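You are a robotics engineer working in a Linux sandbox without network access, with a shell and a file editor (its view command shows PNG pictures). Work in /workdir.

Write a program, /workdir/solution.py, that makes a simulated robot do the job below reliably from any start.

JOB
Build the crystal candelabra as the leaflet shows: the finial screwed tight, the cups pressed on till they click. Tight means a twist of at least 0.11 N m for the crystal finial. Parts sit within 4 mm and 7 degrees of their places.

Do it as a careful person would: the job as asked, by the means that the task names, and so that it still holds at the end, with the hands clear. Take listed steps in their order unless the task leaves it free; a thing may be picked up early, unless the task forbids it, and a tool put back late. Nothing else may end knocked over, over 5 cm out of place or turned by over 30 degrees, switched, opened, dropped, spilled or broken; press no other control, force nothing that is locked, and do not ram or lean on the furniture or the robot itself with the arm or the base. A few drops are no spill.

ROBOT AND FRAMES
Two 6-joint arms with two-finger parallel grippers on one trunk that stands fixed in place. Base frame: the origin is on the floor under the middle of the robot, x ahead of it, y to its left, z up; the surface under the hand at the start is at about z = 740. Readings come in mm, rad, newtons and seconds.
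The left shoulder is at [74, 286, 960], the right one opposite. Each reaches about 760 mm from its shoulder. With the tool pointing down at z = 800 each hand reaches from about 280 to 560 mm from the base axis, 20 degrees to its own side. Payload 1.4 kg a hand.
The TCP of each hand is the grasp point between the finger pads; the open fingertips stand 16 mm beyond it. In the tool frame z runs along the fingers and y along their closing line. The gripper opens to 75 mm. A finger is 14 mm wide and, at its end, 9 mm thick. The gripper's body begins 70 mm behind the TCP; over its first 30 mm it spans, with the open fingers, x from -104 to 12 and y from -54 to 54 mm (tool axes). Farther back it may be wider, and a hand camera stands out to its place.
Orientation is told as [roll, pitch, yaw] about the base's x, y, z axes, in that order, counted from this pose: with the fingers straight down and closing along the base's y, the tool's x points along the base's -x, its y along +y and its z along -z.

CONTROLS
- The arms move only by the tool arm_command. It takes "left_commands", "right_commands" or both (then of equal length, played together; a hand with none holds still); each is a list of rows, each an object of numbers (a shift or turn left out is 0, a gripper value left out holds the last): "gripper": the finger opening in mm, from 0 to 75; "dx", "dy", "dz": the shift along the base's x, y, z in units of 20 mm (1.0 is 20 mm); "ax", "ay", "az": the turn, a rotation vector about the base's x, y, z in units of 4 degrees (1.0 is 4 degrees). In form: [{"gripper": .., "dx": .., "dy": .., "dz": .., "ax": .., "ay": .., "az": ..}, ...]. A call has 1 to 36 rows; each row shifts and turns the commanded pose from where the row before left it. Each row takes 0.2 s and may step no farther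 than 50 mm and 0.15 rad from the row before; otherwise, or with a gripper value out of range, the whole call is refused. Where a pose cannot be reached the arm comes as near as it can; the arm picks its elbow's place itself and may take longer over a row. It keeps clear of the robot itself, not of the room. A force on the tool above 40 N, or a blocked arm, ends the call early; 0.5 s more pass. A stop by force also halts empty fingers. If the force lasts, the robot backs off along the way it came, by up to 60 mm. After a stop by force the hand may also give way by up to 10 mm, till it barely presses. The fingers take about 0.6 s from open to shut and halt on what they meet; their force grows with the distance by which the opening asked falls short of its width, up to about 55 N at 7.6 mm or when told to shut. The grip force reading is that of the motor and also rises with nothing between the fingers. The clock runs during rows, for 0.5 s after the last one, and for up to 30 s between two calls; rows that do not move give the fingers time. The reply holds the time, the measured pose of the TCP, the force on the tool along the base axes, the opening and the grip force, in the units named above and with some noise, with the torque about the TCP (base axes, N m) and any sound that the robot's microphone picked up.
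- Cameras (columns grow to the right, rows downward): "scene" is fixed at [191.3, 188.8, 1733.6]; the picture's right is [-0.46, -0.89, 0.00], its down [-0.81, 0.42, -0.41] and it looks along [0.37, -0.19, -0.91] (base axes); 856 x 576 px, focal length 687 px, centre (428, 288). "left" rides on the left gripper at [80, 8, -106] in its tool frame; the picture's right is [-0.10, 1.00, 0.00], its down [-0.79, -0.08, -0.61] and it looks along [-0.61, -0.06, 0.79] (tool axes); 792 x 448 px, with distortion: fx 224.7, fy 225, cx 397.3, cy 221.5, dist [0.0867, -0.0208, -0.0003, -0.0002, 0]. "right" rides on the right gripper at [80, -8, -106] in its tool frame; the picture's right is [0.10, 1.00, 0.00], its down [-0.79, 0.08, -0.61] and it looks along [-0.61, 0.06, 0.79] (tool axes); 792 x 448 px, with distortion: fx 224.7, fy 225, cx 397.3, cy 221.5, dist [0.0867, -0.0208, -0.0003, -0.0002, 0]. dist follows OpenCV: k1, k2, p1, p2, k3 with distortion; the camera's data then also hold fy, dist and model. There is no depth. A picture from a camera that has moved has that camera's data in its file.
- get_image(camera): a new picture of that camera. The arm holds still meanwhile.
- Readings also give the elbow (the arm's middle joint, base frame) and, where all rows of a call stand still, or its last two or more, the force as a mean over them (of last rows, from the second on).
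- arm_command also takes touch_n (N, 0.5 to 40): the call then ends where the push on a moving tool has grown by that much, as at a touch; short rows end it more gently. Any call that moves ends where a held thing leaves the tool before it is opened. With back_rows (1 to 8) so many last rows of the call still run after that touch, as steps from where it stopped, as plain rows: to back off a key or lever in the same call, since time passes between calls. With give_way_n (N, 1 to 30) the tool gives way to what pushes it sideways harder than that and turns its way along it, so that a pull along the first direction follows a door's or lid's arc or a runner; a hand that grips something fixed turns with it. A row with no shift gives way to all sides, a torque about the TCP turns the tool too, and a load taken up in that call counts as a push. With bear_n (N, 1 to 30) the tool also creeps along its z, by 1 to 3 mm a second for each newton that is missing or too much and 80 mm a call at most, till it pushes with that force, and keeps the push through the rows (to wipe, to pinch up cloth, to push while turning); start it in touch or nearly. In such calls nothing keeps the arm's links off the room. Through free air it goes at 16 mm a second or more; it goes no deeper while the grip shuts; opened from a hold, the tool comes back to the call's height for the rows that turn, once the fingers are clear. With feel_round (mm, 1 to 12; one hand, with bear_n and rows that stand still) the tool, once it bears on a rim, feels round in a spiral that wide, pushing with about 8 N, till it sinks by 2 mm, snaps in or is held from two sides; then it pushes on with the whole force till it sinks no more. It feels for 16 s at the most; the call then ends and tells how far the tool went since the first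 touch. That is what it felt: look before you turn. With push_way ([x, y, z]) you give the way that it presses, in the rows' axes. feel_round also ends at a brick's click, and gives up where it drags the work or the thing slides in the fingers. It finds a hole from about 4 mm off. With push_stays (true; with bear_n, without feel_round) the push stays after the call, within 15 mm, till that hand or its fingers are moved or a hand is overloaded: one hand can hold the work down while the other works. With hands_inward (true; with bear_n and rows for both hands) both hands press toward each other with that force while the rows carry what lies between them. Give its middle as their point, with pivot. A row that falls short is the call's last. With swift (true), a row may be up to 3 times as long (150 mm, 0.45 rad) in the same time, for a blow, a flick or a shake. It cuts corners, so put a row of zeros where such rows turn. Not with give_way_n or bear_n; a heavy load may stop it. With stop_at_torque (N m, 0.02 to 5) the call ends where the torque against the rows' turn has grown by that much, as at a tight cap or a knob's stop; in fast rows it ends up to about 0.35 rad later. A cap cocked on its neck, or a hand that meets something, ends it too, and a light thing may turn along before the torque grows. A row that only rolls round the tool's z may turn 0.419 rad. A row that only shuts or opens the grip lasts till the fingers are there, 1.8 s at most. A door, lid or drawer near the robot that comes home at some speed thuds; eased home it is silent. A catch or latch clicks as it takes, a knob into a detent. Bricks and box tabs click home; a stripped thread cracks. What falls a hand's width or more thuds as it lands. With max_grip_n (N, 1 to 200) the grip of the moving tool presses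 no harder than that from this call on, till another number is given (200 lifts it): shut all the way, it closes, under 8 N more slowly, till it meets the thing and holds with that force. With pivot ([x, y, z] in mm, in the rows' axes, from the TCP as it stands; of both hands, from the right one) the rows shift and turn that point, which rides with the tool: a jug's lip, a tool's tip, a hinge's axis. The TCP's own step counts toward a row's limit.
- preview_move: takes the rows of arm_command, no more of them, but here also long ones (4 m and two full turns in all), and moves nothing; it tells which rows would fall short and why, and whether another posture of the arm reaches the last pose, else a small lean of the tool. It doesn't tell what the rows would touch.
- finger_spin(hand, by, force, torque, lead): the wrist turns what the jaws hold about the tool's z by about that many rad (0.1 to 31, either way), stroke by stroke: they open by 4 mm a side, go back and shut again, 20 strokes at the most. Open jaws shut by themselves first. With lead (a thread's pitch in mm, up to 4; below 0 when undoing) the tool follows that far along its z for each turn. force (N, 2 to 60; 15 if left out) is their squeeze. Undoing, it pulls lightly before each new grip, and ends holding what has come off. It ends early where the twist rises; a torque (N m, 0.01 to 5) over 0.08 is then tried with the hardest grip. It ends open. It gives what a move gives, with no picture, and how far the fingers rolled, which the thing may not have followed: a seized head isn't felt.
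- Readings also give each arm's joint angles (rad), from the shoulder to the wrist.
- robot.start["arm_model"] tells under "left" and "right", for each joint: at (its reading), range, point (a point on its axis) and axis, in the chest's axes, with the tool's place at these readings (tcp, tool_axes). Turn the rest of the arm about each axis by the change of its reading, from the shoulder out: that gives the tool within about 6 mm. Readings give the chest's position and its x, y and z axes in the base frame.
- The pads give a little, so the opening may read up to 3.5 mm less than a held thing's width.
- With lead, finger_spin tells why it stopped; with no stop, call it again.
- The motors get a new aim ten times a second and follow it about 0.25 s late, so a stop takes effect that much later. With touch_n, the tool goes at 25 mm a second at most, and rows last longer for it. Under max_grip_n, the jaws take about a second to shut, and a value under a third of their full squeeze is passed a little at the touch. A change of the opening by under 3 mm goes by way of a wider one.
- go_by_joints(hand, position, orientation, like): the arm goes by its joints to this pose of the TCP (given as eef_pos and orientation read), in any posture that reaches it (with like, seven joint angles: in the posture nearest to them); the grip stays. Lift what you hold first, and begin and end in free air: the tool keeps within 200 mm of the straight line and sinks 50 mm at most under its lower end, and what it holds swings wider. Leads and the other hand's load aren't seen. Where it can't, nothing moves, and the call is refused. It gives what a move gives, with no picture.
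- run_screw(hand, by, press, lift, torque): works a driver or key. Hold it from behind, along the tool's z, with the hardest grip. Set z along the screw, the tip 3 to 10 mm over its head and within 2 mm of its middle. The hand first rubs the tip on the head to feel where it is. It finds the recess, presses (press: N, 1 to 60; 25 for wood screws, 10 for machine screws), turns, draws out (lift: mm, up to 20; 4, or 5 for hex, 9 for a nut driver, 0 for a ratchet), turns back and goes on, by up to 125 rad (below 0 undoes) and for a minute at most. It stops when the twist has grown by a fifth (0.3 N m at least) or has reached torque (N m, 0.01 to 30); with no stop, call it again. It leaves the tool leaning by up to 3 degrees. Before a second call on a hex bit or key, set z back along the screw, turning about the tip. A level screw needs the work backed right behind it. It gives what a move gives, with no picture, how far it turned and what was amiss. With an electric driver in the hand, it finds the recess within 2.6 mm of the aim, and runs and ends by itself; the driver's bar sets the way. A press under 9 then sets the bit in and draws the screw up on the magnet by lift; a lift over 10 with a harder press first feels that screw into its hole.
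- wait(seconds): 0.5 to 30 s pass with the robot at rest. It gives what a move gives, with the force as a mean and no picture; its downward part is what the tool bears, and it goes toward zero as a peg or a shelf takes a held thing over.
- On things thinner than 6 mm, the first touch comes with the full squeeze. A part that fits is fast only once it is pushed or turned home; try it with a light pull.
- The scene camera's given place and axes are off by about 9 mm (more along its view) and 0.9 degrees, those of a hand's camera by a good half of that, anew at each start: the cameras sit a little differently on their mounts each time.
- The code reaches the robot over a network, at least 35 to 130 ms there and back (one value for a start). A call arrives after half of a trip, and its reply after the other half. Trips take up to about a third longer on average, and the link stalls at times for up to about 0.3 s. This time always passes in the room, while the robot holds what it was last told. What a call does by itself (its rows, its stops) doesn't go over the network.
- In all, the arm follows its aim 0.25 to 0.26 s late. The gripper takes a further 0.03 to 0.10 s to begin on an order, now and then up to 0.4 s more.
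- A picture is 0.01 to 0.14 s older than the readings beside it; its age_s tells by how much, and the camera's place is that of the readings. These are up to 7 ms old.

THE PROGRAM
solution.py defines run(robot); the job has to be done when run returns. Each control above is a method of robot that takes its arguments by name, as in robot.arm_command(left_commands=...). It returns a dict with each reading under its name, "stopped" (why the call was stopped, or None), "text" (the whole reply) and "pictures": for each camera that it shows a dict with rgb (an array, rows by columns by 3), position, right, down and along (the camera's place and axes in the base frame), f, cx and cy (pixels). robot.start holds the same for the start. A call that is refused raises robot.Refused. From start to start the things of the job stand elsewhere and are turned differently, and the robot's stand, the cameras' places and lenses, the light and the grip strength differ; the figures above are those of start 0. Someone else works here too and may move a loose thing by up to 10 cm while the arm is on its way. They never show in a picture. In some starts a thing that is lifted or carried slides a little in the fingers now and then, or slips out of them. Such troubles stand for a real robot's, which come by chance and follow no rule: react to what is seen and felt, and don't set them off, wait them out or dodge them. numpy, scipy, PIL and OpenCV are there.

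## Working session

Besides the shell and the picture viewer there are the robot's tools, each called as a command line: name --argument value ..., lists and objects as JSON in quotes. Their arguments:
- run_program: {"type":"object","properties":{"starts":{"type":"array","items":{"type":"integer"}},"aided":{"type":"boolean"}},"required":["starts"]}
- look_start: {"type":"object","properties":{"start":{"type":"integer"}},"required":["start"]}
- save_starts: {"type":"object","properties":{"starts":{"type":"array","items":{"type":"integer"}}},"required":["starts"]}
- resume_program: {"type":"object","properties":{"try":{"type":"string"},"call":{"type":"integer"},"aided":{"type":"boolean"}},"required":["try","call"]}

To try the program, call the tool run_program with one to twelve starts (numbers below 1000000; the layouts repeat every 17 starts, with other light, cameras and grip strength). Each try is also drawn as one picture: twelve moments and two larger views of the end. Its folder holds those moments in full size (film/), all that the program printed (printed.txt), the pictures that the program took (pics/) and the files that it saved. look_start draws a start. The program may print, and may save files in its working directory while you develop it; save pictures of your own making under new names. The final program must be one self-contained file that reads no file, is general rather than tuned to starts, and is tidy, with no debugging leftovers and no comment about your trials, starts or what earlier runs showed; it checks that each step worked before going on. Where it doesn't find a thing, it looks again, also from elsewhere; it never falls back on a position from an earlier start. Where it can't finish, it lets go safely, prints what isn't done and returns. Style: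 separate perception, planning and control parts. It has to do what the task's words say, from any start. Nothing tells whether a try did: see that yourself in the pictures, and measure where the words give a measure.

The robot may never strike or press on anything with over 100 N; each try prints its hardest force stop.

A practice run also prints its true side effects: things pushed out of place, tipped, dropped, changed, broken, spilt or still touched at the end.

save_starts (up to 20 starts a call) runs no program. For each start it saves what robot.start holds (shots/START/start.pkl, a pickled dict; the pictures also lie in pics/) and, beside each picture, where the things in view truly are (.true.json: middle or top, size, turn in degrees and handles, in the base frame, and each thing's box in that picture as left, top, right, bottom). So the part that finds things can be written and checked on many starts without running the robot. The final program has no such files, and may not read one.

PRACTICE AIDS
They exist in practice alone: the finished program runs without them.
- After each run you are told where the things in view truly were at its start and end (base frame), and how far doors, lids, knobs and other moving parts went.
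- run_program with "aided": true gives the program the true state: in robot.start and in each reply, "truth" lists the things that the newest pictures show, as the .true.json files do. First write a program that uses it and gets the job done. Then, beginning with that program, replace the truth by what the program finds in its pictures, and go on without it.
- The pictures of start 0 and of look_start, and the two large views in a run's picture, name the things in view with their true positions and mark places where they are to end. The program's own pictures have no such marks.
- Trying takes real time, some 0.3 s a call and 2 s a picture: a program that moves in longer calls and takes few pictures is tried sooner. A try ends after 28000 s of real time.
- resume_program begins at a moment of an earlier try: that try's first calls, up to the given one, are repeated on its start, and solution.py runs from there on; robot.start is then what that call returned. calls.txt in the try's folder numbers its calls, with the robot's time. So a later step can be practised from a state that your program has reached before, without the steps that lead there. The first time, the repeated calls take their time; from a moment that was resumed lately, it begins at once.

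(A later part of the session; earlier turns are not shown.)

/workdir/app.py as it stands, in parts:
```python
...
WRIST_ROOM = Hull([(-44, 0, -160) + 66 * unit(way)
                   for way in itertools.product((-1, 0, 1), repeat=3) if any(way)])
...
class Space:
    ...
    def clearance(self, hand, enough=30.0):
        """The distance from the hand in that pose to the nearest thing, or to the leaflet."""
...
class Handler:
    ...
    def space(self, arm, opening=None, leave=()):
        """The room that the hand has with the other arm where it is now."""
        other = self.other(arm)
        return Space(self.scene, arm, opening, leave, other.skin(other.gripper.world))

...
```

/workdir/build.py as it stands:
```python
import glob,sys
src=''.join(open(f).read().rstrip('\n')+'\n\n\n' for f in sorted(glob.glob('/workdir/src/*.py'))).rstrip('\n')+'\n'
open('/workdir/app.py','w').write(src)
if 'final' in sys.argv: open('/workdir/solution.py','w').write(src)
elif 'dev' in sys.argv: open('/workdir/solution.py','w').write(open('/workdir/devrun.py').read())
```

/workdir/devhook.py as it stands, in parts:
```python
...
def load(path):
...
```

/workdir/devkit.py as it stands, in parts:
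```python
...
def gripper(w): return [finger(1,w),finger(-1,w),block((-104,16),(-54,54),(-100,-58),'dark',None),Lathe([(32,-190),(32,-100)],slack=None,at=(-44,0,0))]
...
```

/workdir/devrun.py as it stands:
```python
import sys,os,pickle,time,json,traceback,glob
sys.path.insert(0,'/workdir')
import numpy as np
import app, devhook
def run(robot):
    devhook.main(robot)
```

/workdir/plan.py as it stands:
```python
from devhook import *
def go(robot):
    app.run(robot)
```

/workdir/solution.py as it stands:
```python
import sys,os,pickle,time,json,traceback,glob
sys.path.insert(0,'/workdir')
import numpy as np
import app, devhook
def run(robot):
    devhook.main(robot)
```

```bash
cd /workdir && export OMP_NUM_THREADS=1 OPENBLAS_NUM_THREADS=1 && grep "other arm" runs/032_start113/dev.log | cut -c1-140; ls runs/032_start113/*trouble*; cat > t15.py <<'E'
from devhook import *
for f in sys.argv[1:]:
    b=load(f); print(f,[round(b.space(a,leave=b.scene.things).clearance(a.gripper.world,80)) for a in b.arms])
E
python3 t15.py runs/032_start113/*trouble*; (timeout 500 python3 t13.py 5 1 > /tmp/a.txt 2>&1 & timeout 500 python3 t13.py 6 1 > /tmp/b.txt 2>&1; wait; cat /tmp/a.txt /tmp/b.txt | cut -c1-220)
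```

```text
55 t141.5 l n8 d[ -2.9   0.5 -38.3  -0.4  -1.   -0.1] at[495.2 -12.6 935. ] lag[ 0.3 -0.3 17.1  0.7  1.6  0.1] F[-0.4, 0.4, 0.5] T[0.04, 0.0
## A step did not work: the left hand stopped: left hand out of reach, approached as far as the arm can: row 5 (row 5: the arm would meet th
runs/032_start113/state_17_trouble.pkl
runs/032_start113/state_34_trouble.pkl
runs/032_start113/state_55_trouble.pkl
runs/032_start113/state_17_trouble.pkl [80, 80]
runs/032_start113/state_34_trouble.pkl [80, 80]
runs/032_start113/state_55_trouble.pkl [20, 15]
OK   cup 90 (418, -75) az -78 cpu3 r(y-78,t-30,th60)
FAIL drop 84 (453, -90) az 143 cpu18 r(y57,t40,th40,OTHER) rest0@387,-143,az84 r(y62,t40,th40,OTHER) rest0@386,-223,az36 r(y2,t40,th40,OTHER) rest0@387,-143,az-27 r(y2,t40,th40,OTHER) rest0@387,-143,az-15 r(y2,t40,th40,O
OK   candle 90 (447, -112) az -83 cpu3 r(y-83,t-35,th55)
FAIL finial 0 (427, -44) az 133 cpu6 no hand can take
OK   bead 0 (397, 85) az -174 cpu3 l(y-33,t45,th45)
FAIL cup 90 (452, -89) az -23 cpu0 no hand can take
OK   drop 84 (406, -63) az -128 cpu4 r(y52,t44,th-40) rest84@387,-103,az141 r(y141,t-34,th50)
OK   candle 90 (466, -178) az 96 cpu4 r(y96,t10,th100,back) rest90@386,-303,az-0 r(y-0,t-10,th80)
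FAIL cup 90 (497, -186) az -46 cpu0 no hand can take
FAIL drop 84 (497, -87) az -62 cpu15 r(y57,t40,th40,OTHER) rest0@387,-143,az84 r(y26,t40,th40,OTHER) rest0@387,-143,az-149 r(y26,t40,th40,OTHER) rest0@387,-143,az-76 r(y26,t40,th40,OTHER) rest0@387,-143,az85 r(y26,t40,th
FAIL candle 90 (459, -87) az 117 cpu0 no hand can take
FAIL finial 90 (421, -41) az 125 cpu15 r(y57,t40,th40,OTHER) rest0@387,-143,az-33 r(y26,t40,th40,OTHER) rest0@387,-143,az88 r(y26,t40,th40,OTHER) rest0@387,-143,az-153 r(y26,t40,th40,OTHER) rest0@387,-143,az55 r(y26,t40,
OK   bead 90 (415, 107) az -113 cpu2 l(y-113,t-20,th70)
OK   cup 0 (455, -124) az -142 cpu3 r(y48,t45,th45)
OK   drop 84 (463, -78) az -138 cpu4 r(y42,t44,th-40,narrow) rest84@387,-103,az141 r(y141,t-34,th50)
OK   candle 90 (478, -161) az -87 cpu4 r(y93,t20,th-70,back,narrow) rest90@386,-223,az93 r(y93,t-30,th60)
```

```bash
cd /workdir && cat plan.py && python3 build.py dev && cp -r src /tmp/src_034
df -h /workdir | tail -1; du -sh runs
```

```text
from devhook import *
def go(robot):
    app.run(robot)
/dev/vda        252G  3.7G   78G   5% /
2.1G	runs
```

run_program --starts '[200,201,202,203,204,205,206,207,208,209,210,211]' --aided true

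```text
start 200: the program ran to its end; ended at 464 s after 214 calls; force stops 0; side effects: cand finial is still touched; picture: runs/034_start200/film.png
truly, at the start (base frame, mm): candelabra foot middle [495.0, -5.0, 838.0], turned -90.0 degrees; crystal ball bead middle [390.0, 295.0, 765.0], turned -90.0 degrees; rhinestone spacer middle [390.0, 220.0, 754.0], turned -90.0 degrees; pink barrel bead middle [390.0, 150.0, 770.0], turned -90.0 degrees; candelabra crown middle [540.0, 230.0, 770.0], turned -45.0 degrees; pink crystal drop middle [535.0, -150.0, 797.0], turned -90.0 degrees; white taper candle middle [610.0, -150.0, 811.0], turned -90.0 degrees; pink crystal drop middle [535.0, -205.0, 797.0], turned -90.0 degrees; white taper candle middle [610.0, -205.0, 811.0], turned -90.0 degrees; pink crystal drop middle [535.0, -260.0, 797.0], turned -90.0 degrees; white taper candle middle [610.0, -260.0, 811.0], turned -90.0 degrees; pink crystal drop middle [535.0, -315.0, 797.0], turned -90.0 degrees; white taper candle middle [610.0, -315.0, 811.0], turned -90.0 degrees; crystal finial middle [383.0, -230.0, 767.0], turned 180.0 degrees; candle cup middle [455.0, -150.0, 764.0], turned 180.0 degrees; candle cup middle [455.0, -205.0, 764.0], turned 180.0 degrees
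truly, at the end (base frame, mm): candelabra foot middle [495.0, -5.0, 838.0], turned -90.0 degrees; crystal ball bead middle [495.0, -5.0, 799.0], turned -111.0 degrees; rhinestone spacer middle [495.0, -5.0, 822.0], turned -86.0 degrees; pink barrel bead middle [496.0, -5.0, 851.0], turned -101.0 degrees; candelabra crown middle [496.0, -5.0, 895.0], turned -88.0 degrees; pink crystal drop middle [535.0, -150.0, 797.0], turned -90.0 degrees; white taper candle middle [610.0, -150.0, 811.0], turned -90.0 degrees; pink crystal drop middle [535.0, -205.0, 797.0], turned -90.0 degrees; white taper candle middle [610.0, -205.0, 811.0], turned -90.0 degrees; pink crystal drop middle [535.0, -260.0, 797.0], turned -90.0 degrees; white taper candle middle [610.0, -260.0, 811.0], turned -90.0 degrees; pink crystal drop middle [535.0, -315.0, 797.0], turned -90.0 degrees; white taper candle middle [610.0, -315.0, 811.0], turned -90.0 degrees; crystal finial middle [495.0, -5.0, 936.0], turned -174.0 degrees; candle cup middle [455.0, -150.0, 764.0], turned 180.0 degrees; candle cup middle [455.0, -205.0, 764.0], turned 180.0 degrees
Traceback (most recent call last):
  File "/workdir/devhook.py", line 113, in main
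    try: g['go'](Spy(robot))
         ~~~~~~~^^^^^^^^^^^^
  File "<string>", line 3, in go
  File "/workdir/app.py", line 2387, in run
    builder.build()
    ~~~~~~~~~~~~~^^
  File "/workdir/app.py", line 2215, in build
    self.complete(self.seat)
    ~~~~~~~~~~~~~^^^^^^^^^^^
  File "/workdir/devhook.py", line 123, in g
    r=f(self,*a,**k)
  File "/workdir/app.py", line 2245, in complete
    finish(self.worker, part, seat)
    ~~~~~~^^^^^^^^^^^^^^^^^^^^^^^^^
  File "/workdir/app.py", line 2337, in tighten
    if wrench.run_down() and self.cinch(wrench):
                             ~~~~~~~~~~^^^^^^^^
  File "/workdir/app.py", line 2353, in cinch
    before = self.crown_twist(watcher, widely=True)
  File "/workdir/devhook.py", line 124, in g
    if post: post(self,r,*a,**k)
             ~~~~^^^^^^^^^^^^^^^
TypeError: <lambda>() got an unexpected keyword argument 'widely'

checkpoint end call 214 t 463.5 real 1291

start 201: the program ran to its end; ended at 499 s after 237 calls; force stops 0; side effects: cand finial is still touched; picture: runs/034_start201/film.png
truly, at the start (base frame, mm): candelabra foot middle [495.0, -5.0, 838.0], turned -90.0 degrees; crystal ball bead middle [390.0, 295.0, 765.0], turned -90.0 degrees; rhinestone spacer middle [390.0, 220.0, 754.0], turned -90.0 degrees; pink barrel bead middle [390.0, 150.0, 770.0], turned -90.0 degrees; candelabra crown middle [540.0, 230.0, 770.0], turned -45.0 degrees; pink crystal drop middle [535.0, -150.0, 797.0], turned -90.0 degrees; white taper candle middle [610.0, -150.0, 811.0], turned -90.0 degrees; pink crystal drop middle [535.0, -205.0, 797.0], turned -90.0 degrees; white taper candle middle [610.0, -205.0, 811.0], turned -90.0 degrees; pink crystal drop middle [535.0, -260.0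, 797.0], turned -90.0 degrees; white taper candle middle [610.0, -260.0, 811.0], turned -90.0 degrees; pink crystal drop middle [535.0, -315.0, 797.0], turned -90.0 degrees; white taper candle middle [610.0, -315.0, 811.0], turned -90.0 degrees; crystal finial middle [383.0, -230.0, 767.0], turned 180.0 degrees; candle cup middle [455.0, -150.0, 764.0], turned 180.0 degrees; candle cup middle [455.0, -205.0, 764.0], turned 180.0 degrees
truly, at the end (base frame, mm): candelabra foot middle [495.0, -5.0, 838.0], turned -90.0 degrees; crystal ball bead middle [495.0, -5.0, 799.0], turned -111.0 degrees; rhinestone spacer middle [495.0, -5.0, 822.0], turned -111.0 degrees; pink barrel bead middle [495.0, -5.0, 851.0], turned -101.0 degrees; candelabra crown middle [495.0, -6.0, 895.0], turned -88.0 degrees; pink crystal drop middle [535.0, -150.0, 797.0], turned -90.0 degrees; white taper candle middle [610.0, -150.0, 811.0], turned -90.0 degrees; pink crystal drop middle [535.0, -205.0, 797.0], turned -90.0 degrees; white taper candle middle [610.0, -205.0, 811.0], turned -90.0 degrees; pink crystal drop middle [535.0, -260.0, 797.0], turned -90.0 degrees; white taper candle middle [610.0, -260.0, 811.0], turned -90.0 degrees; pink crystal drop middle [535.0, -315.0, 797.0], turned -90.0 degrees; white taper candle middle [610.0, -315.0, 811.0], turned -90.0 degrees; crystal finial middle [495.0, -5.0, 936.0], turned -170.0 degrees; candle cup middle [455.0, -150.0, 764.0], turned 180.0 degrees; candle cup middle [455.0, -205.0, 764.0], turned 180.0 degrees
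Traceback (most recent call last):
  File "/workdir/devhook.py", line 113, in main
    try: g['go'](Spy(robot))
         ~~~~~~~^^^^^^^^^^^^
  File "<string>", line 3, in go
  File "/workdir/app.py", line 2387, in run
    builder.build()
    ~~~~~~~~~~~~~^^
  File "/workdir/app.py", line 2215, in build
    self.complete(self.seat)
    ~~~~~~~~~~~~~^^^^^^^^^^^
  File "/workdir/devhook.py", line 123, in g
    r=f(self,*a,**k)
  File "/workdir/app.py", line 2245, in complete
    finish(self.worker, part, seat)
    ~~~~~~^^^^^^^^^^^^^^^^^^^^^^^^^
  File "/workdir/app.py", line 2337, in tighten
    if wrench.run_down() and self.cinch(wrench):
                             ~~~~~~~~~~^^^^^^^^
  File "/workdir/app.py", line 2353, in cinch
    before = self.crown_twist(watcher, widely=True)
  File "/workdir/devhook.py", line 124, in g
    if post: post(self,r,*a,**k)
             ~~~~^^^^^^^^^^^^^^^
TypeError: <lambda>() got an unexpected keyword argument 'widely'

checkpoint end call 237 t 498.6 real 1417

start 202: the program ran to its end; ended at 488 s after 229 calls; force stops 0; side effects: cand finial is still touched; picture: runs/034_start202/film.png
truly, at the start (base frame, mm): candelabra foot middle [495.0, -5.0, 838.0], turned -90.0 degrees; crystal ball bead middle [390.0, 295.0, 765.0], turned -90.0 degrees; rhinestone spacer middle [390.0, 220.0, 754.0], turned -90.0 degrees; pink barrel bead middle [390.0, 150.0, 770.0], turned -90.0 degrees; candelabra crown middle [540.0, 230.0, 770.0], turned -45.0 degrees; pink crystal drop middle [535.0, -150.0, 797.0], turned -90.0 degrees; white taper candle middle [610.0, -150.0, 811.0], turned -90.0 degrees; pink crystal drop middle [535.0, -205.0, 797.0], turned -90.0 degrees; white taper candle middle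 [610.0, -205.0, 811.0], turned -90.0 degrees; pink crystal drop middle [535.0, -260.0, 797.0], turned -90.0 degrees; white taper candle middle [610.0, -260.0, 811.0], turned -90.0 degrees; pink crystal drop middle [535.0, -315.0, 797.0], turned -90.0 degrees; white taper candle middle [610.0, -315.0, 811.0], turned -90.0 degrees; crystal finial middle [383.0, -230.0, 767.0], turned 180.0 degrees; candle cup middle [455.0, -150.0, 764.0], turned 180.0 degrees; candle cup middle [455.0, -205.0, 764.0], turned 180.0 degrees
truly, at the end (base frame, mm): candelabra foot middle [495.0, -6.0, 838.0], turned -90.0 degrees; crystal ball bead middle [495.0, -5.0, 799.0], turned -112.0 degrees; rhinestone spacer middle [495.0, -6.0, 822.0], turned -87.0 degrees; pink barrel bead middle [495.0, -6.0, 851.0], turned -101.0 degrees; candelabra crown middle [495.0, -6.0, 895.0], turned -88.0 degrees; pink crystal drop middle [535.0, -150.0, 797.0], turned -90.0 degrees; white taper candle middle [610.0, -150.0, 811.0], turned -90.0 degrees; pink crystal drop middle [535.0, -205.0, 797.0], turned -90.0 degrees; white taper candle middle [610.0, -205.0, 811.0], turned -90.0 degrees; pink crystal drop middle [535.0, -260.0, 797.0], turned -90.0 degrees; white taper candle middle [610.0, -260.0, 811.0], turned -90.0 degrees; pink crystal drop middle [535.0, -315.0, 797.0], turned -90.0 degrees; white taper candle middle [610.0, -315.0, 811.0], turned -90.0 degrees; crystal finial middle [495.0, -6.0, 936.0], turned -138.0 degrees; candle cup middle [455.0, -150.0, 764.0], turned 180.0 degrees; candle cup middle [455.0, -205.0, 764.0], turned 180.0 degrees
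follow crystal finial [ 378.9 -240.5  749.1] True [ 378.1 -307.2  749.1]
A step did not work: the crystal finial has been moved.
Traceback (most recent call last):
  File "/workdir/devhook.py", line 113, in main
    try: g['go'](Spy(robot))
         ~~~~~~~^^^^^^^^^^^^
  File "<string>", line 3, in go
  File "/workdir/app.py", line 2387, in run
    builder.build()
    ~~~~~~~~~~~~~^^
  File "/workdir/app.py", line 2215, in build
    self.complete(self.seat)
    ~~~~~~~~~~~~~^^^^^^^^^^^
  File "/workdir/devhook.py", line 123, in g
    r=f(self,*a,**k)
  File "/workdir/app.py", line 2245, in complete
    finish(self.worker, part, seat)
    ~~~~~~^^^^^^^^^^^^^^^^^^^^^^^^^
  File "/workdir/app.py", line 2337, in tighten
    if wrench.run_down() and self.cinch(wrench):
                             ~~~~~~~~~~^^^^^^^^
  File "/workdir/app.py", line 2353, in cinch
    before = self.crown_twist(watcher, widely=True)
  File "/workdir/devhook.py", line 124, in g
    if post: post(self,r,*a,**k)
             ~~~~^^^^^^^^^^^^^^^
TypeError: <lambda>() got an unexpected keyword argument 'widely'

checkpoint end call 229 t 487.5 real 1300

start 203: the program ran to its end; ended at 490 s after 235 calls; force stops 0; side effects: cand finial is still touched; picture: runs/034_start203/film.png
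truly, at the start (base frame, mm): candelabra foot middle [487.0, -19.0, 838.0], turned -91.0 degrees; crystal ball bead middle [386.0, 283.0, 765.0], turned -91.0 degrees; rhinestone spacer middle [385.0, 208.0, 754.0], turned -91.0 degrees; pink barrel bead middle [384.0, 138.0, 770.0], turned -91.0 degrees; candelabra crown middle [535.0, 215.0, 770.0], turned -46.0 degrees; pink crystal drop middle [524.0, -164.0, 797.0], turned -91.0 degrees; white taper candle middle [599.0, -166.0, 811.0], turned -91.0 degrees; pink crystal drop middle [523.0, -219.0, 797.0], turned -91.0 degrees; white taper candle middle [598.0, -221.0, 811.0], turned -91.0 degrees; pink crystal drop middle [523.0, -274.0, 797.0], turned -91.0 degrees; white taper candle middle [598.0, -276.0, 811.0], turned -91.0 degrees; pink crystal drop middle [522.0, -329.0, 797.0], turned -91.0 degrees; white taper candle middle [597.0, -331.0, 811.0], turned -91.0 degrees; crystal finial middle [371.0, -242.0, 767.0], turned 179.0 degrees; candle cup middle [444.0, -163.0, 764.0], turned 179.0 degrees; candle cup middle [443.0, -218.0, 764.0], turned 179.0 degrees
truly, at the end (base frame, mm): candelabra foot middle [486.0, -19.0, 838.0], turned -91.0 degrees; crystal ball bead middle [486.0, -19.0, 799.0], turned -114.0 degrees; rhinestone spacer middle [485.0, -19.0, 822.0], turned -88.0 degrees; pink barrel bead middle [486.0, -19.0, 851.0], turned -97.0 degrees; candelabra crown middle [486.0, -19.0, 895.0], turned -89.0 degrees; pink crystal drop middle [524.0, -165.0, 797.0], turned -91.0 degrees; white taper candle middle [599.0, -166.0, 811.0], turned -91.0 degrees; pink crystal drop middle [523.0, -220.0, 797.0], turned -91.0 degrees; white taper candle middle [598.0, -221.0, 811.0], turned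 -91.0 degrees; pink crystal drop middle [522.0, -275.0, 797.0], turned -91.0 degrees; white taper candle middle [597.0, -276.0, 811.0], turned -91.0 degrees; pink crystal drop middle [522.0, -330.0, 797.0], turned -91.0 degrees; white taper candle middle [597.0, -331.0, 811.0], turned -91.0 degrees; crystal finial middle [486.0, -19.0, 936.0], turned -173.0 degrees; candle cup middle [444.0, -163.0, 764.0], turned 179.0 degrees; candle cup middle [443.0, -218.0, 764.0], turned 179.0 degrees
follow pink barrel bead [388.2 135.8 744.3] True [392.2  75.3 744.3]
Traceback (most recent call last):
  File "/workdir/devhook.py", line 113, in main
    try: g['go'](Spy(robot))
         ~~~~~~~^^^^^^^^^^^^
  File "<string>", line 3, in go
  File "/workdir/app.py", line 2387, in run
    builder.build()
    ~~~~~~~~~~~~~^^
  File "/workdir/app.py", line 2215, in build
    self.complete(self.seat)
    ~~~~~~~~~~~~~^^^^^^^^^^^
  File "/workdir/devhook.py", line 123, in g
    r=f(self,*a,**k)
  File "/workdir/app.py", line 2245, in complete
    finish(self.worker, part, seat)
    ~~~~~~^^^^^^^^^^^^^^^^^^^^^^^^^
  File "/workdir/app.py", line 2337, in tighten
    if wrench.run_down() and self.cinch(wrench):
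                             ~~~~~~~~~~^^^^^^^^
  File "/workdir/app.py", line 2353, in cinch
    before = self.crown_twist(watcher, widely=True)
  File "/workdir/devhook.py", line 124, in g
    if post: post(self,r,*a,**k)
             ~~~~^^^^^^^^^^^^^^^
TypeError: <lambda>() got an unexpected keyword argument 'widely'

checkpoint end call 235 t 489.5 real 1348

start 204: the program ran to its end; ended at 479 s after 211 calls; force stops 0; side effects: cand finial is still touched; picture: runs/034_start204/film.png
truly, at the start (base frame, mm): candelabra foot middle [495.0, -5.0, 838.0], turned -90.0 degrees; crystal ball bead middle [390.0, 295.0, 765.0], turned -90.0 degrees; rhinestone spacer middle [390.0, 220.0, 754.0], turned -90.0 degrees; pink barrel bead middle [390.0, 150.0, 770.0], turned -90.0 degrees; candelabra crown middle [540.0, 230.0, 770.0], turned -45.0 degrees; pink crystal drop middle [535.0, -150.0, 797.0], turned -90.0 degrees; white taper candle middle [610.0, -150.0, 811.0], turned -90.0 degrees; pink crystal drop middle [535.0, -205.0, 797.0], turned -90.0 degrees; white taper candle middle [610.0, -205.0, 811.0], turned -90.0 degrees; pink crystal drop middle [535.0, -260.0, 797.0], turned -90.0 degrees; white taper candle middle [610.0, -260.0, 811.0], turned -90.0 degrees; pink crystal drop middle [535.0, -315.0, 797.0], turned -90.0 degrees; white taper candle middle [610.0, -315.0, 811.0], turned -90.0 degrees; crystal finial middle [383.0, -230.0, 767.0], turned 180.0 degrees; candle cup middle [455.0, -150.0, 764.0], turned 180.0 degrees; candle cup middle [455.0, -205.0, 764.0], turned 180.0 degrees
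truly, at the end (base frame, mm): candelabra foot middle [495.0, -5.0, 838.0], turned -90.0 degrees; crystal ball bead middle [495.0, -5.0, 799.0], turned -111.0 degrees; rhinestone spacer middle [495.0, -5.0, 822.0], turned -86.0 degrees; pink barrel bead middle [496.0, -5.0, 851.0], turned -101.0 degrees; candelabra crown middle [496.0, -5.0, 895.0], turned -89.0 degrees; pink crystal drop middle [535.0, -150.0, 797.0], turned -90.0 degrees; white taper candle middle [610.0, -150.0, 811.0], turned -90.0 degrees; pink crystal drop middle [535.0, -205.0, 797.0], turned -90.0 degrees; white taper candle middle [610.0, -205.0, 811.0], turned -90.0 degrees; pink crystal drop middle [535.0, -260.0, 797.0], turned -90.0 degrees; white taper candle middle [610.0, -260.0, 811.0], turned -90.0 degrees; pink crystal drop middle [535.0, -315.0, 797.0], turned -90.0 degrees; white taper candle middle [610.0, -315.0, 811.0], turned -90.0 degrees; crystal finial middle [495.0, -5.0, 936.0], turned -178.0 degrees; candle cup middle [455.0, -150.0, 764.0], turned 180.0 degrees; candle cup middle [455.0, -205.0, 764.0], turned 180.0 degrees
Traceback (most recent call last):
  File "/workdir/devhook.py", line 113, in main
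    try: g['go'](Spy(robot))
         ~~~~~~~^^^^^^^^^^^^
  File "<string>", line 3, in go
  File "/workdir/app.py", line 2387, in run
    builder.build()
    ~~~~~~~~~~~~~^^
  File "/workdir/app.py", line 2215, in build
    self.complete(self.seat)
    ~~~~~~~~~~~~~^^^^^^^^^^^
  File "/workdir/devhook.py", line 123, in g
    r=f(self,*a,**k)
  File "/workdir/app.py", line 2245, in complete
    finish(self.worker, part, seat)
    ~~~~~~^^^^^^^^^^^^^^^^^^^^^^^^^
  File "/workdir/app.py", line 2337, in tighten
    if wrench.run_down() and self.cinch(wrench):
                             ~~~~~~~~~~^^^^^^^^
  File "/workdir/app.py", line 2353, in cinch
    before = self.crown_twist(watcher, widely=True)
  File "/workdir/devhook.py", line 124, in g
    if post: post(self,r,*a,**k)
             ~~~~^^^^^^^^^^^^^^^
TypeError: <lambda>() got an unexpected keyword argument 'widely'

checkpoint end call 211 t 479.2 real 1321

start 205: the program ran to its end; ended at 501 s after 234 calls; force stops 0; side effects: cand finial is still touched; picture: runs/034_start205/film.png
truly, at the start (base frame, mm): candelabra foot middle [495.0, -5.0, 838.0], turned -90.0 degrees; crystal ball bead middle [390.0, 295.0, 765.0], turned -90.0 degrees; rhinestone spacer middle [390.0, 220.0, 754.0], turned -90.0 degrees; pink barrel bead middle [390.0, 150.0, 770.0], turned -90.0 degrees; candelabra crown middle [540.0, 230.0, 770.0], turned -45.0 degrees; pink crystal drop middle [535.0, -150.0, 797.0], turned -90.0 degrees; white taper candle middle [610.0, -150.0, 811.0], turned -90.0 degrees; pink crystal drop middle [535.0, -205.0, 797.0], turned -90.0 degrees; white taper candle middle [610.0, -205.0, 811.0], turned -90.0 degrees; pink crystal drop middle [535.0, -260.0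, 797.0], turned -90.0 degrees; white taper candle middle [610.0, -260.0, 811.0], turned -90.0 degrees; pink crystal drop middle [535.0, -315.0, 797.0], turned -90.0 degrees; white taper candle middle [610.0, -315.0, 811.0], turned -90.0 degrees; crystal finial middle [383.0, -230.0, 767.0], turned 180.0 degrees; candle cup middle [455.0, -150.0, 764.0], turned 180.0 degrees; candle cup middle [455.0, -205.0, 764.0], turned 180.0 degrees
truly, at the end (base frame, mm): candelabra foot middle [495.0, -6.0, 838.0], turned -90.0 degrees; crystal ball bead middle [495.0, -5.0, 799.0], turned -112.0 degrees; rhinestone spacer middle [494.0, -5.0, 822.0], turned -110.0 degrees; pink barrel bead middle [495.0, -6.0, 851.0], turned -101.0 degrees; candelabra crown middle [495.0, -6.0, 895.0], turned -88.0 degrees; pink crystal drop middle [535.0, -150.0, 797.0], turned -90.0 degrees; white taper candle middle [610.0, -150.0, 811.0], turned -90.0 degrees; pink crystal drop middle [535.0, -205.0, 797.0], turned -90.0 degrees; white taper candle middle [610.0, -205.0, 811.0], turned -90.0 degrees; pink crystal drop middle [535.0, -260.0, 797.0], turned -90.0 degrees; white taper candle middle [610.0, -260.0, 811.0], turned -90.0 degrees; pink crystal drop middle [535.0, -315.0, 797.0], turned -90.0 degrees; white taper candle middle [610.0, -315.0, 811.0], turned -90.0 degrees; crystal finial middle [495.0, -6.0, 936.0], turned -173.0 degrees; candle cup middle [455.0, -150.0, 764.0], turned 180.0 degrees; candle cup middle [455.0, -205.0, 764.0], turned 180.0 degrees
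Traceback (most recent call last):
  File "/workdir/devhook.py", line 113, in main
    try: g['go'](Spy(robot))
         ~~~~~~~^^^^^^^^^^^^
  File "<string>", line 3, in go
  File "/workdir/app.py", line 2387, in run
    builder.build()
    ~~~~~~~~~~~~~^^
  File "/workdir/app.py", line 2215, in build
    self.complete(self.seat)
    ~~~~~~~~~~~~~^^^^^^^^^^^
  File "/workdir/devhook.py", line 123, in g
    r=f(self,*a,**k)
  File "/workdir/app.py", line 2245, in complete
    finish(self.worker, part, seat)
    ~~~~~~^^^^^^^^^^^^^^^^^^^^^^^^^
  File "/workdir/app.py", line 2337, in tighten
    if wrench.run_down() and self.cinch(wrench):
                             ~~~~~~~~~~^^^^^^^^
  File "/workdir/app.py", line 2353, in cinch
    before = self.crown_twist(watcher, widely=True)
  File "/workdir/devhook.py", line 124, in g
    if post: post(self,r,*a,**k)
             ~~~~^^^^^^^^^^^^^^^
TypeError: <lambda>() got an unexpected keyword argument 'widely'

checkpoint end call 234 t 500.9 real 1378

start 206: the program ran to its end; ended at 217 s after 44 calls; force stops 0; side effects: none; picture: runs/034_start206/film.png
truly, at the start (base frame, mm): candelabra foot middle [490.0, -17.0, 838.0], turned -89.0 degrees; crystal ball bead middle [382.0, 282.0, 765.0], turned -89.0 degrees; rhinestone spacer middle [383.0, 207.0, 754.0], turned -89.0 degrees; pink barrel bead middle [384.0, 137.0, 770.0], turned -89.0 degrees; candelabra crown middle [533.0, 218.0, 770.0], turned -44.0 degrees; pink crystal drop middle [531.0, -162.0, 797.0], turned -89.0 degrees; white taper candle middle [606.0, -161.0, 811.0], turned -89.0 degrees; pink crystal drop middle [532.0, -217.0, 797.0], turned -89.0 degrees; white taper candle middle [607.0, -216.0, 811.0],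 turned -89.0 degrees; pink crystal drop middle [532.0, -272.0, 797.0], turned -89.0 degrees; white taper candle middle [607.0, -271.0, 811.0], turned -89.0 degrees; pink crystal drop middle [533.0, -327.0, 797.0], turned -89.0 degrees; white taper candle middle [608.0, -326.0, 811.0], turned -89.0 degrees; crystal finial middle [380.0, -243.0, 767.0], turned -179.0 degrees; candle cup middle [451.0, -163.0, 764.0], turned -179.0 degrees; candle cup middle [452.0, -218.0, 764.0], turned -179.0 degrees
truly, at the end (base frame, mm): candelabra foot middle [490.0, -17.0, 838.0], turned -89.0 degrees; crystal ball bead middle [382.0, 282.0, 765.0], turned -89.0 degrees; rhinestone spacer middle [383.0, 207.0, 754.0], turned -89.0 degrees; pink barrel bead middle [384.0, 137.0, 770.0], turned -89.0 degrees; candelabra crown middle [533.0, 218.0, 770.0], turned -44.0 degrees; pink crystal drop middle [531.0, -162.0, 797.0], turned -89.0 degrees; white taper candle middle [606.0, -161.0, 811.0], turned -89.0 degrees; pink crystal drop middle [532.0, -217.0, 797.0], turned -89.0 degrees; white taper candle middle [607.0, -216.0, 811.0], turned -89.0 degrees; pink crystal drop middle [532.0, -272.0, 797.0], turned -89.0 degrees; white taper candle middle [607.0, -271.0, 811.0], turned -89.0 degrees; pink crystal drop middle [533.0, -327.0, 797.0], turned -89.0 degrees; white taper candle middle [608.0, -326.0, 811.0], turned -89.0 degrees; crystal finial middle [380.0, -243.0, 767.0], turned -179.0 degrees; candle cup middle [451.0, -163.0, 764.0], turned -179.0 degrees; candle cup middle [452.0, -218.0, 764.0], turned -179.0 degrees
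follow rack [ 511.1 -234.9  740.7] True [ 533.6 -241.2  740.7]
follow candle cup [ 427.  -157.2  740.7] True [ 453.  -265.1  740.7]
follow candle cup [ 428.7 -317.6  740.7] True [ 454.7 -210.2  740.7]
follow candle cup [ 426.3 -212.7  740.7] True [ 455.9 -154.4  740.7]
follow candle cup [ 454.7 -210.2  740.7] True [ 416.4 -320.1  740.7]
follow crystal ball bead [397.8 295.5 740.7] True [330.5 303.8 732.7]
follow rhinestone spacer [396.3 220.5 740.7] True [336.4 226.  732.7]
follow crystal ball bead [330.8 304.3 732.7] True [397.4 296.4 740.7]
follow rhinestone spacer [337.  226.  732.7] True [396.5 220.8 740.7]
follow crystal finial [ 379.6 -231.   740.7] True [ 433.1 -204.2  740.7]
follow foot [498.   -7.6 740.7] True [471.3  12.8 740.7]
follow candle cup [ 455.2 -153.9  740.7] True [ 425.1 -147.2  740.7]
follow pink barrel bead [395.  150.1 740.7] True [340.  168.8 732.7]
follow rack [ 518.  -232.   740.7] True [ 530.2 -230.   740.7]
follow candle cup [ 424.4 -147.8  740.7] True [ 452.8 -147.   740.7]
follow crystal finial [ 432.2 -204.1  740.7] True [ 378.9 -226.7  740.7]
follow candle cup [ 433.4 -315.1  740.7] True [ 453.4 -206.   740.7]
follow crystal finial [ 378.9 -226.7  740.7] True [ 356.6 -233.6  740.7]
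follow rhinestone spacer [396.5 220.7 740.7] True [343.1 229.7 732.7]
follow pink barrel bead [395.  150.3 740.7] True [344.9 157.2 732.7]
Stopping: the foot is not found.
Not done: crystal ball bead, rhinestone spacer, pink barrel bead, crown, crystal finial, pink crystal drop, pink crystal drop, pink crystal drop, pink crystal drop, candle cup, candle cup, candle cup, candle cup, white taper candle, white taper candle, white taper candle, white taper candle.
checkpoint end call 44 t 217.2 real 781

start 207: the program ran to its end; ended at 484 s after 236 calls; force stops 0; side effects: cand finial is still touched; picture: runs/034_start207/film.png
truly, at the start (base frame, mm): candelabra foot middle [495.0, -5.0, 838.0], turned -90.0 degrees; crystal ball bead middle [390.0, 295.0, 765.0], turned -90.0 degrees; rhinestone spacer middle [390.0, 220.0, 754.0], turned -90.0 degrees; pink barrel bead middle [390.0, 150.0, 770.0], turned -90.0 degrees; candelabra crown middle [540.0, 230.0, 770.0], turned -45.0 degrees; pink crystal drop middle [535.0, -150.0, 797.0], turned -90.0 degrees; white taper candle middle [610.0, -150.0, 811.0], turned -90.0 degrees; pink crystal drop middle [535.0, -205.0, 797.0], turned -90.0 degrees; white taper candle middle [610.0, -205.0, 811.0], turned -90.0 degrees; pink crystal drop middle [535.0, -260.0, 797.0], turned -90.0 degrees; white taper candle middle [610.0, -260.0, 811.0], turned -90.0 degrees; pink crystal drop middle [535.0, -315.0, 797.0], turned -90.0 degrees; white taper candle middle [610.0, -315.0, 811.0], turned -90.0 degrees; crystal finial middle [383.0, -230.0, 767.0], turned 180.0 degrees; candle cup middle [455.0, -150.0, 764.0], turned 180.0 degrees; candle cup middle [455.0, -205.0, 764.0],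 turned 180.0 degrees
truly, at the end (base frame, mm): candelabra foot middle [495.0, -5.0, 838.0], turned -90.0 degrees; crystal ball bead middle [495.0, -5.0, 799.0], turned -114.0 degrees; rhinestone spacer middle [494.0, -5.0, 822.0], turned -86.0 degrees; pink barrel bead middle [494.0, -5.0, 851.0], turned -101.0 degrees; candelabra crown middle [494.0, -5.0, 895.0], turned -88.0 degrees; pink crystal drop middle [535.0, -150.0, 797.0], turned -90.0 degrees; white taper candle middle [610.0, -150.0, 811.0], turned -90.0 degrees; pink crystal drop middle [535.0, -205.0, 797.0], turned -90.0 degrees; white taper candle middle [610.0, -205.0, 811.0], turned -90.0 degrees; pink crystal drop middle [535.0, -260.0, 797.0], turned -90.0 degrees; white taper candle middle [610.0, -260.0, 811.0], turned -90.0 degrees; pink crystal drop middle [535.0, -315.0, 797.0], turned -90.0 degrees; white taper candle middle [610.0, -315.0, 811.0], turned -90.0 degrees; crystal finial middle [495.0, -5.0, 936.0], turned -167.0 degrees; candle cup middle [455.0, -150.0, 764.0], turned 180.0 degrees; candle cup middle [455.0, -205.0, 764.0], turned 180.0 degrees
Traceback (most recent call last):
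  File "/workdir/devhook.py", line 113, in main
    try: g['go'](Spy(robot))
         ~~~~~~~^^^^^^^^^^^^
  File "<string>", line 3, in go
  File "/workdir/app.py", line 2387, in run
    builder.build()
    ~~~~~~~~~~~~~^^
  File "/workdir/app.py", line 2215, in build
    self.complete(self.seat)
    ~~~~~~~~~~~~~^^^^^^^^^^^
  File "/workdir/devhook.py", line 123, in g
    r=f(self,*a,**k)
  File "/workdir/app.py", line 2245, in complete
    finish(self.worker, part, seat)
    ~~~~~~^^^^^^^^^^^^^^^^^^^^^^^^^
  File "/workdir/app.py", line 2337, in tighten
    if wrench.run_down() and self.cinch(wrench):
                             ~~~~~~~~~~^^^^^^^^
  File "/workdir/app.py", line 2353, in cinch
    before = self.crown_twist(watcher, widely=True)
  File "/workdir/devhook.py", line 124, in g
    if post: post(self,r,*a,**k)
             ~~~~^^^^^^^^^^^^^^^
TypeError: <lambda>() got an unexpected keyword argument 'widely'

checkpoint end call 236 t 483.6 real 1311

start 208: the program ran to its end; ended at 484 s after 230 calls; force stops 0; side effects: cand finial is still touched; picture: runs/034_start208/film.png
truly, at the start (base frame, mm): candelabra foot middle [494.0, -3.0, 838.0], turned -89.0 degrees; crystal ball bead middle [383.0, 295.0, 765.0], turned -89.0 degrees; rhinestone spacer middle [385.0, 220.0, 754.0], turned -89.0 degrees; pink barrel bead middle [386.0, 150.0, 770.0], turned -89.0 degrees; candelabra crown middle [535.0, 233.0, 770.0], turned -44.0 degrees; pink crystal drop middle [536.0, -147.0, 797.0], turned -89.0 degrees; white taper candle middle [611.0, -146.0, 811.0], turned -89.0 degrees; pink crystal drop middle [537.0, -202.0, 797.0], turned -89.0 degrees; white taper candle middle [612.0, -201.0, 811.0], turned -89.0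 degrees; pink crystal drop middle [538.0, -257.0, 797.0], turned -89.0 degrees; white taper candle middle [613.0, -256.0, 811.0], turned -89.0 degrees; pink crystal drop middle [539.0, -312.0, 797.0], turned -89.0 degrees; white taper candle middle [614.0, -311.0, 811.0], turned -89.0 degrees; crystal finial middle [386.0, -230.0, 767.0], turned -179.0 degrees; candle cup middle [456.0, -149.0, 764.0], turned -179.0 degrees; candle cup middle [457.0, -204.0, 764.0], turned -179.0 degrees
truly, at the end (base frame, mm): candelabra foot middle [493.0, -4.0, 838.0], turned -89.0 degrees; crystal ball bead middle [493.0, -3.0, 799.0], turned -111.0 degrees; rhinestone spacer middle [493.0, -4.0, 822.0], turned -111.0 degrees; pink barrel bead middle [494.0, -4.0, 851.0], turned -102.0 degrees; candelabra crown middle [494.0, -4.0, 895.0], turned -87.0 degrees; pink crystal drop middle [536.0, -148.0, 797.0], turned -89.0 degrees; white taper candle middle [611.0, -146.0, 811.0], turned -89.0 degrees; pink crystal drop middle [537.0, -203.0, 797.0], turned -89.0 degrees; white taper candle middle [612.0, -201.0, 811.0], turned -89.0 degrees; pink crystal drop middle [538.0, -258.0, 797.0], turned -89.0 degrees; white taper candle middle [613.0, -256.0, 811.0], turned -89.0 degrees; pink crystal drop middle [539.0, -313.0, 797.0], turned -89.0 degrees; white taper candle middle [614.0, -311.0, 811.0], turned -89.0 degrees; crystal finial middle [493.0, -4.0, 936.0], turned -171.0 degrees; candle cup middle [456.0, -149.0, 764.0], turned -179.0 degrees; candle cup middle [457.0, -204.0, 764.0], turned -179.0 degrees
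follow crown [538.4 245.6 746.8] True [527.6 202.5 746.8]
follow crown [527.6 202.5 746.8] True [516.4 161.8 746.8]
Traceback (most recent call last):
  File "/workdir/devhook.py", line 113, in main
    try: g['go'](Spy(robot))
         ~~~~~~~^^^^^^^^^^^^
  File "<string>", line 3, in go
  File "/workdir/app.py", line 2387, in run
    builder.build()
    ~~~~~~~~~~~~~^^
  File "/workdir/app.py", line 2215, in build
    self.complete(self.seat)
    ~~~~~~~~~~~~~^^^^^^^^^^^
  File "/workdir/devhook.py", line 123, in g
    r=f(self,*a,**k)
  File "/workdir/app.py", line 2245, in complete
    finish(self.worker, part, seat)
    ~~~~~~^^^^^^^^^^^^^^^^^^^^^^^^^
  File "/workdir/app.py", line 2337, in tighten
    if wrench.run_down() and self.cinch(wrench):
                             ~~~~~~~~~~^^^^^^^^
  File "/workdir/app.py", line 2353, in cinch
    before = self.crown_twist(watcher, widely=True)
  File "/workdir/devhook.py", line 124, in g
    if post: post(self,r,*a,**k)
             ~~~~^^^^^^^^^^^^^^^
TypeError: <lambda>() got an unexpected keyword argument 'widely'

checkpoint end call 230 t 484.4 real 1371

start 209: the program ran to its end; ended at 496 s after 227 calls; force stops 0; side effects: cand finial is still touched; picture: runs/034_start209/film.png
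truly, at the start (base frame, mm): candelabra foot middle [495.0, -5.0, 838.0], turned -90.0 degrees; crystal ball bead middle [390.0, 295.0, 765.0], turned -90.0 degrees; rhinestone spacer middle [390.0, 220.0, 754.0], turned -90.0 degrees; pink barrel bead middle [390.0, 150.0, 770.0], turned -90.0 degrees; candelabra crown middle [540.0, 230.0, 770.0], turned -45.0 degrees; pink crystal drop middle [535.0, -150.0, 797.0], turned -90.0 degrees; white taper candle middle [610.0, -150.0, 811.0], turned -90.0 degrees; pink crystal drop middle [535.0, -205.0, 797.0], turned -90.0 degrees; white taper candle middle [610.0, -205.0, 811.0], turned -90.0 degrees; pink crystal drop middle [535.0, -260.0, 797.0], turned -90.0 degrees; white taper candle middle [610.0, -260.0, 811.0], turned -90.0 degrees; pink crystal drop middle [535.0, -315.0, 797.0], turned -90.0 degrees; white taper candle middle [610.0, -315.0, 811.0], turned -90.0 degrees; crystal finial middle [383.0, -230.0, 767.0], turned 180.0 degrees; candle cup middle [455.0, -150.0, 764.0], turned 180.0 degrees; candle cup middle [455.0, -205.0, 764.0], turned 180.0 degrees
truly, at the end (base frame, mm): candelabra foot middle [494.0, -6.0, 838.0], turned -90.0 degrees; crystal ball bead middle [495.0, -6.0, 799.0], turned -112.0 degrees; rhinestone spacer middle [494.0, -6.0, 822.0], turned -86.0 degrees; pink barrel bead middle [494.0, -5.0, 851.0], turned -100.0 degrees; candelabra crown middle [494.0, -5.0, 895.0], turned -89.0 degrees; pink crystal drop middle [535.0, -150.0, 797.0], turned -90.0 degrees; white taper candle middle [610.0, -150.0, 811.0], turned -90.0 degrees; pink crystal drop middle [535.0, -205.0, 797.0], turned -90.0 degrees; white taper candle middle [610.0, -205.0, 811.0], turned -90.0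 degrees; pink crystal drop middle [535.0, -260.0, 797.0], turned -90.0 degrees; white taper candle middle [610.0, -260.0, 811.0], turned -90.0 degrees; pink crystal drop middle [535.0, -315.0, 797.0], turned -90.0 degrees; white taper candle middle [610.0, -315.0, 811.0], turned -90.0 degrees; crystal finial middle [494.0, -6.0, 936.0], turned -175.0 degrees; candle cup middle [455.0, -150.0, 764.0], turned 180.0 degrees; candle cup middle [455.0, -205.0, 764.0], turned 180.0 degrees
follow crown [535.4 225.9 748.8] True [516.9 202.3 748.8]
Traceback (most recent call last):
  File "/workdir/devhook.py", line 113, in main
    try: g['go'](Spy(robot))
         ~~~~~~~^^^^^^^^^^^^
  File "<string>", line 3, in go
  File "/workdir/app.py", line 2387, in run
    builder.build()
    ~~~~~~~~~~~~~^^
  File "/workdir/app.py", line 2215, in build
    self.complete(self.seat)
    ~~~~~~~~~~~~~^^^^^^^^^^^
  File "/workdir/devhook.py", line 123, in g
    r=f(self,*a,**k)
  File "/workdir/app.py", line 2245, in complete
    finish(self.worker, part, seat)
    ~~~~~~^^^^^^^^^^^^^^^^^^^^^^^^^
  File "/workdir/app.py", line 2337, in tighten
    if wrench.run_down() and self.cinch(wrench):
                             ~~~~~~~~~~^^^^^^^^
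  File "/workdir/app.py", line 2353, in cinch
    before = self.crown_twist(watcher, widely=True)
  File "/workdir/devhook.py", line 124, in g
    if post: post(self,r,*a,**k)
             ~~~~^^^^^^^^^^^^^^^
TypeError: <lambda>() got an unexpected keyword argument 'widely'

checkpoint end call 227 t 495.9 real 1385

start 210: the program ran to its end; ended at 607 s after 272 calls; force stops 0; side effects: cand finial is still touched; picture: runs/034_start210/film.png
truly, at the start (base frame, mm): candelabra foot middle [495.0, -5.0, 838.0], turned -90.0 degrees; crystal ball bead middle [390.0, 295.0, 765.0], turned -90.0 degrees; rhinestone spacer middle [390.0, 220.0, 754.0], turned -90.0 degrees; pink barrel bead middle [390.0, 150.0, 770.0], turned -90.0 degrees; candelabra crown middle [540.0, 230.0, 770.0], turned -45.0 degrees; pink crystal drop middle [535.0, -150.0, 797.0], turned -90.0 degrees; white taper candle middle [610.0, -150.0, 811.0], turned -90.0 degrees; pink crystal drop middle [535.0, -205.0, 797.0], turned -90.0 degrees; white taper candle middle [610.0, -205.0, 811.0], turned -90.0 degrees; pink crystal drop middle [535.0, -260.0, 797.0], turned -90.0 degrees; white taper candle middle [610.0, -260.0, 811.0], turned -90.0 degrees; pink crystal drop middle [535.0, -315.0, 797.0], turned -90.0 degrees; white taper candle middle [610.0, -315.0, 811.0], turned -90.0 degrees; crystal finial middle [383.0, -230.0, 767.0], turned 180.0 degrees; candle cup middle [455.0, -150.0, 764.0], turned 180.0 degrees; candle cup middle [455.0, -205.0, 764.0], turned 180.0 degrees
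truly, at the end (base frame, mm): candelabra foot middle [471.0, 8.0, 838.0], turned -121.0 degrees; crystal ball bead middle [472.0, 8.0, 799.0], turned -139.0 degrees; rhinestone spacer middle [471.0, 8.0, 822.0], turned -141.0 degrees; pink barrel bead middle [471.0, 9.0, 851.0], turned -131.0 degrees; candelabra crown middle [471.0, 8.0, 895.0], turned -119.0 degrees; pink crystal drop middle [535.0, -150.0, 797.0], turned -90.0 degrees; white taper candle middle [610.0, -150.0, 811.0], turned -90.0 degrees; pink crystal drop middle [535.0, -205.0, 797.0], turned -90.0 degrees; white taper candle middle [610.0, -205.0, 811.0], turned -90.0 degrees; pink crystal drop middle [535.0, -260.0, 797.0], turned -90.0 degrees; white taper candle middle [610.0, -260.0, 811.0], turned -90.0 degrees; pink crystal drop middle [535.0, -315.0, 797.0], turned -90.0 degrees; white taper candle middle [610.0, -315.0, 811.0], turned -90.0 degrees; crystal finial middle [471.0, 8.0, 936.0], turned 152.0 degrees; candle cup middle [455.0, -150.0, 764.0], turned 180.0 degrees; candle cup middle [455.0, -205.0, 764.0], turned 180.0 degrees
A step did not work: the fingers closed to 0.0 mm on the finial.
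A step did not work: the right hand does not get to its place.
A step did not work: the fingers closed to 0.7 mm on the crystal finial.
follow foot [496.   -9.9 749.1] True [472.7   0.7 749.1]
Traceback (most recent call last):
  File "/workdir/devhook.py", line 113, in main
    try: g['go'](Spy(robot))
         ~~~~~~~^^^^^^^^^^^^
  File "<string>", line 3, in go
  File "/workdir/app.py", line 2387, in run
    builder.build()
    ~~~~~~~~~~~~~^^
  File "/workdir/app.py", line 2215, in build
    self.complete(self.seat)
    ~~~~~~~~~~~~~^^^^^^^^^^^
  File "/workdir/devhook.py", line 123, in g
    r=f(self,*a,**k)
  File "/workdir/app.py", line 2245, in complete
    finish(self.worker, part, seat)
    ~~~~~~^^^^^^^^^^^^^^^^^^^^^^^^^
  File "/workdir/app.py", line 2337, in tighten
    if wrench.run_down() and self.cinch(wrench):
                             ~~~~~~~~~~^^^^^^^^
  File "/workdir/app.py", line 2353, in cinch
    before = self.crown_twist(watcher, widely=True)
  File "/workdir/devhook.py", line 124, in g
    if post: post(self,r,*a,**k)
             ~~~~^^^^^^^^^^^^^^^
TypeError: <lambda>() got an unexpected keyword argument 'widely'

checkpoint end call 272 t 606.7 real 1603

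start 211: the program ran to its end; ended at 479 s after 224 calls; force stops 0; side effects: cand finial is still touched; picture: runs/034_start211/film.png
truly, at the start (base frame, mm): candelabra foot middle [495.0, -5.0, 838.0], turned -90.0 degrees; crystal ball bead middle [390.0, 295.0, 765.0], turned -90.0 degrees; rhinestone spacer middle [390.0, 220.0, 754.0], turned -90.0 degrees; pink barrel bead middle [390.0, 150.0, 770.0], turned -90.0 degrees; candelabra crown middle [540.0, 230.0, 770.0], turned -45.0 degrees; pink crystal drop middle [535.0, -150.0, 797.0], turned -90.0 degrees; white taper candle middle [610.0, -150.0, 811.0], turned -90.0 degrees; pink crystal drop middle [535.0, -205.0, 797.0], turned -90.0 degrees; white taper candle middle [610.0, -205.0, 811.0], turned -90.0 degrees; pink crystal drop middle [535.0, -260.0, 797.0], turned -90.0 degrees; white taper candle middle [610.0, -260.0, 811.0], turned -90.0 degrees; pink crystal drop middle [535.0, -315.0, 797.0], turned -90.0 degrees; white taper candle middle [610.0, -315.0, 811.0], turned -90.0 degrees; crystal finial middle [383.0, -230.0, 767.0], turned 180.0 degrees; candle cup middle [455.0, -150.0, 764.0], turned 180.0 degrees; candle cup middle [455.0, -205.0, 764.0], turned 180.0 degrees
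truly, at the end (base frame, mm): candelabra foot middle [495.0, -5.0, 838.0], turned -90.0 degrees; crystal ball bead middle [495.0, -5.0, 799.0], turned -111.0 degrees; rhinestone spacer middle [494.0, -5.0, 822.0], turned -111.0 degrees; pink barrel bead middle [495.0, -5.0, 851.0], turned -100.0 degrees; candelabra crown middle [495.0, -6.0, 895.0], turned -88.0 degrees; pink crystal drop middle [535.0, -150.0, 797.0], turned -90.0 degrees; white taper candle middle [610.0, -150.0, 811.0], turned -90.0 degrees; pink crystal drop middle [535.0, -205.0, 797.0], turned -90.0 degrees; white taper candle middle [610.0, -205.0, 811.0], turned -90.0 degrees; pink crystal drop middle [535.0, -260.0, 797.0], turned -90.0 degrees; white taper candle middle [610.0, -260.0, 811.0], turned -90.0 degrees; pink crystal drop middle [535.0, -315.0, 797.0], turned -90.0 degrees; white taper candle middle [610.0, -315.0, 811.0], turned -90.0 degrees; crystal finial middle [495.0, -5.0, 936.0], turned 177.0 degrees; candle cup middle [455.0, -150.0, 764.0], turned 180.0 degrees; candle cup middle [455.0, -205.0, 764.0], turned 180.0 degrees
Traceback (most recent call last):
  File "/workdir/devhook.py", line 113, in main
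    try: g['go'](Spy(robot))
         ~~~~~~~^^^^^^^^^^^^
  File "<string>", line 3, in go
  File "/workdir/app.py", line 2387, in run
    builder.build()
    ~~~~~~~~~~~~~^^
  File "/workdir/app.py", line 2215, in build
    self.complete(self.seat)
    ~~~~~~~~~~~~~^^^^^^^^^^^
  File "/workdir/devhook.py", line 123, in g
    r=f(self,*a,**k)
  File "/workdir/app.py", line 2245, in complete
    finish(self.worker, part, seat)
    ~~~~~~^^^^^^^^^^^^^^^^^^^^^^^^^
  File "/workdir/app.py", line 2337, in tighten
    if wrench.run_down() and self.cinch(wrench):
                             ~~~~~~~~~~^^^^^^^^
  File "/workdir/app.py", line 2353, in cinch
    before = self.crown_twist(watcher, widely=True)
  File "/workdir/devhook.py", line 124, in g
    if post: post(self,r,*a,**k)
             ~~~~^^^^^^^^^^^^^^^
TypeError: <lambda>() got an unexpected keyword argument 'widely'

checkpoint end call 224 t 479.1 real 1318
```

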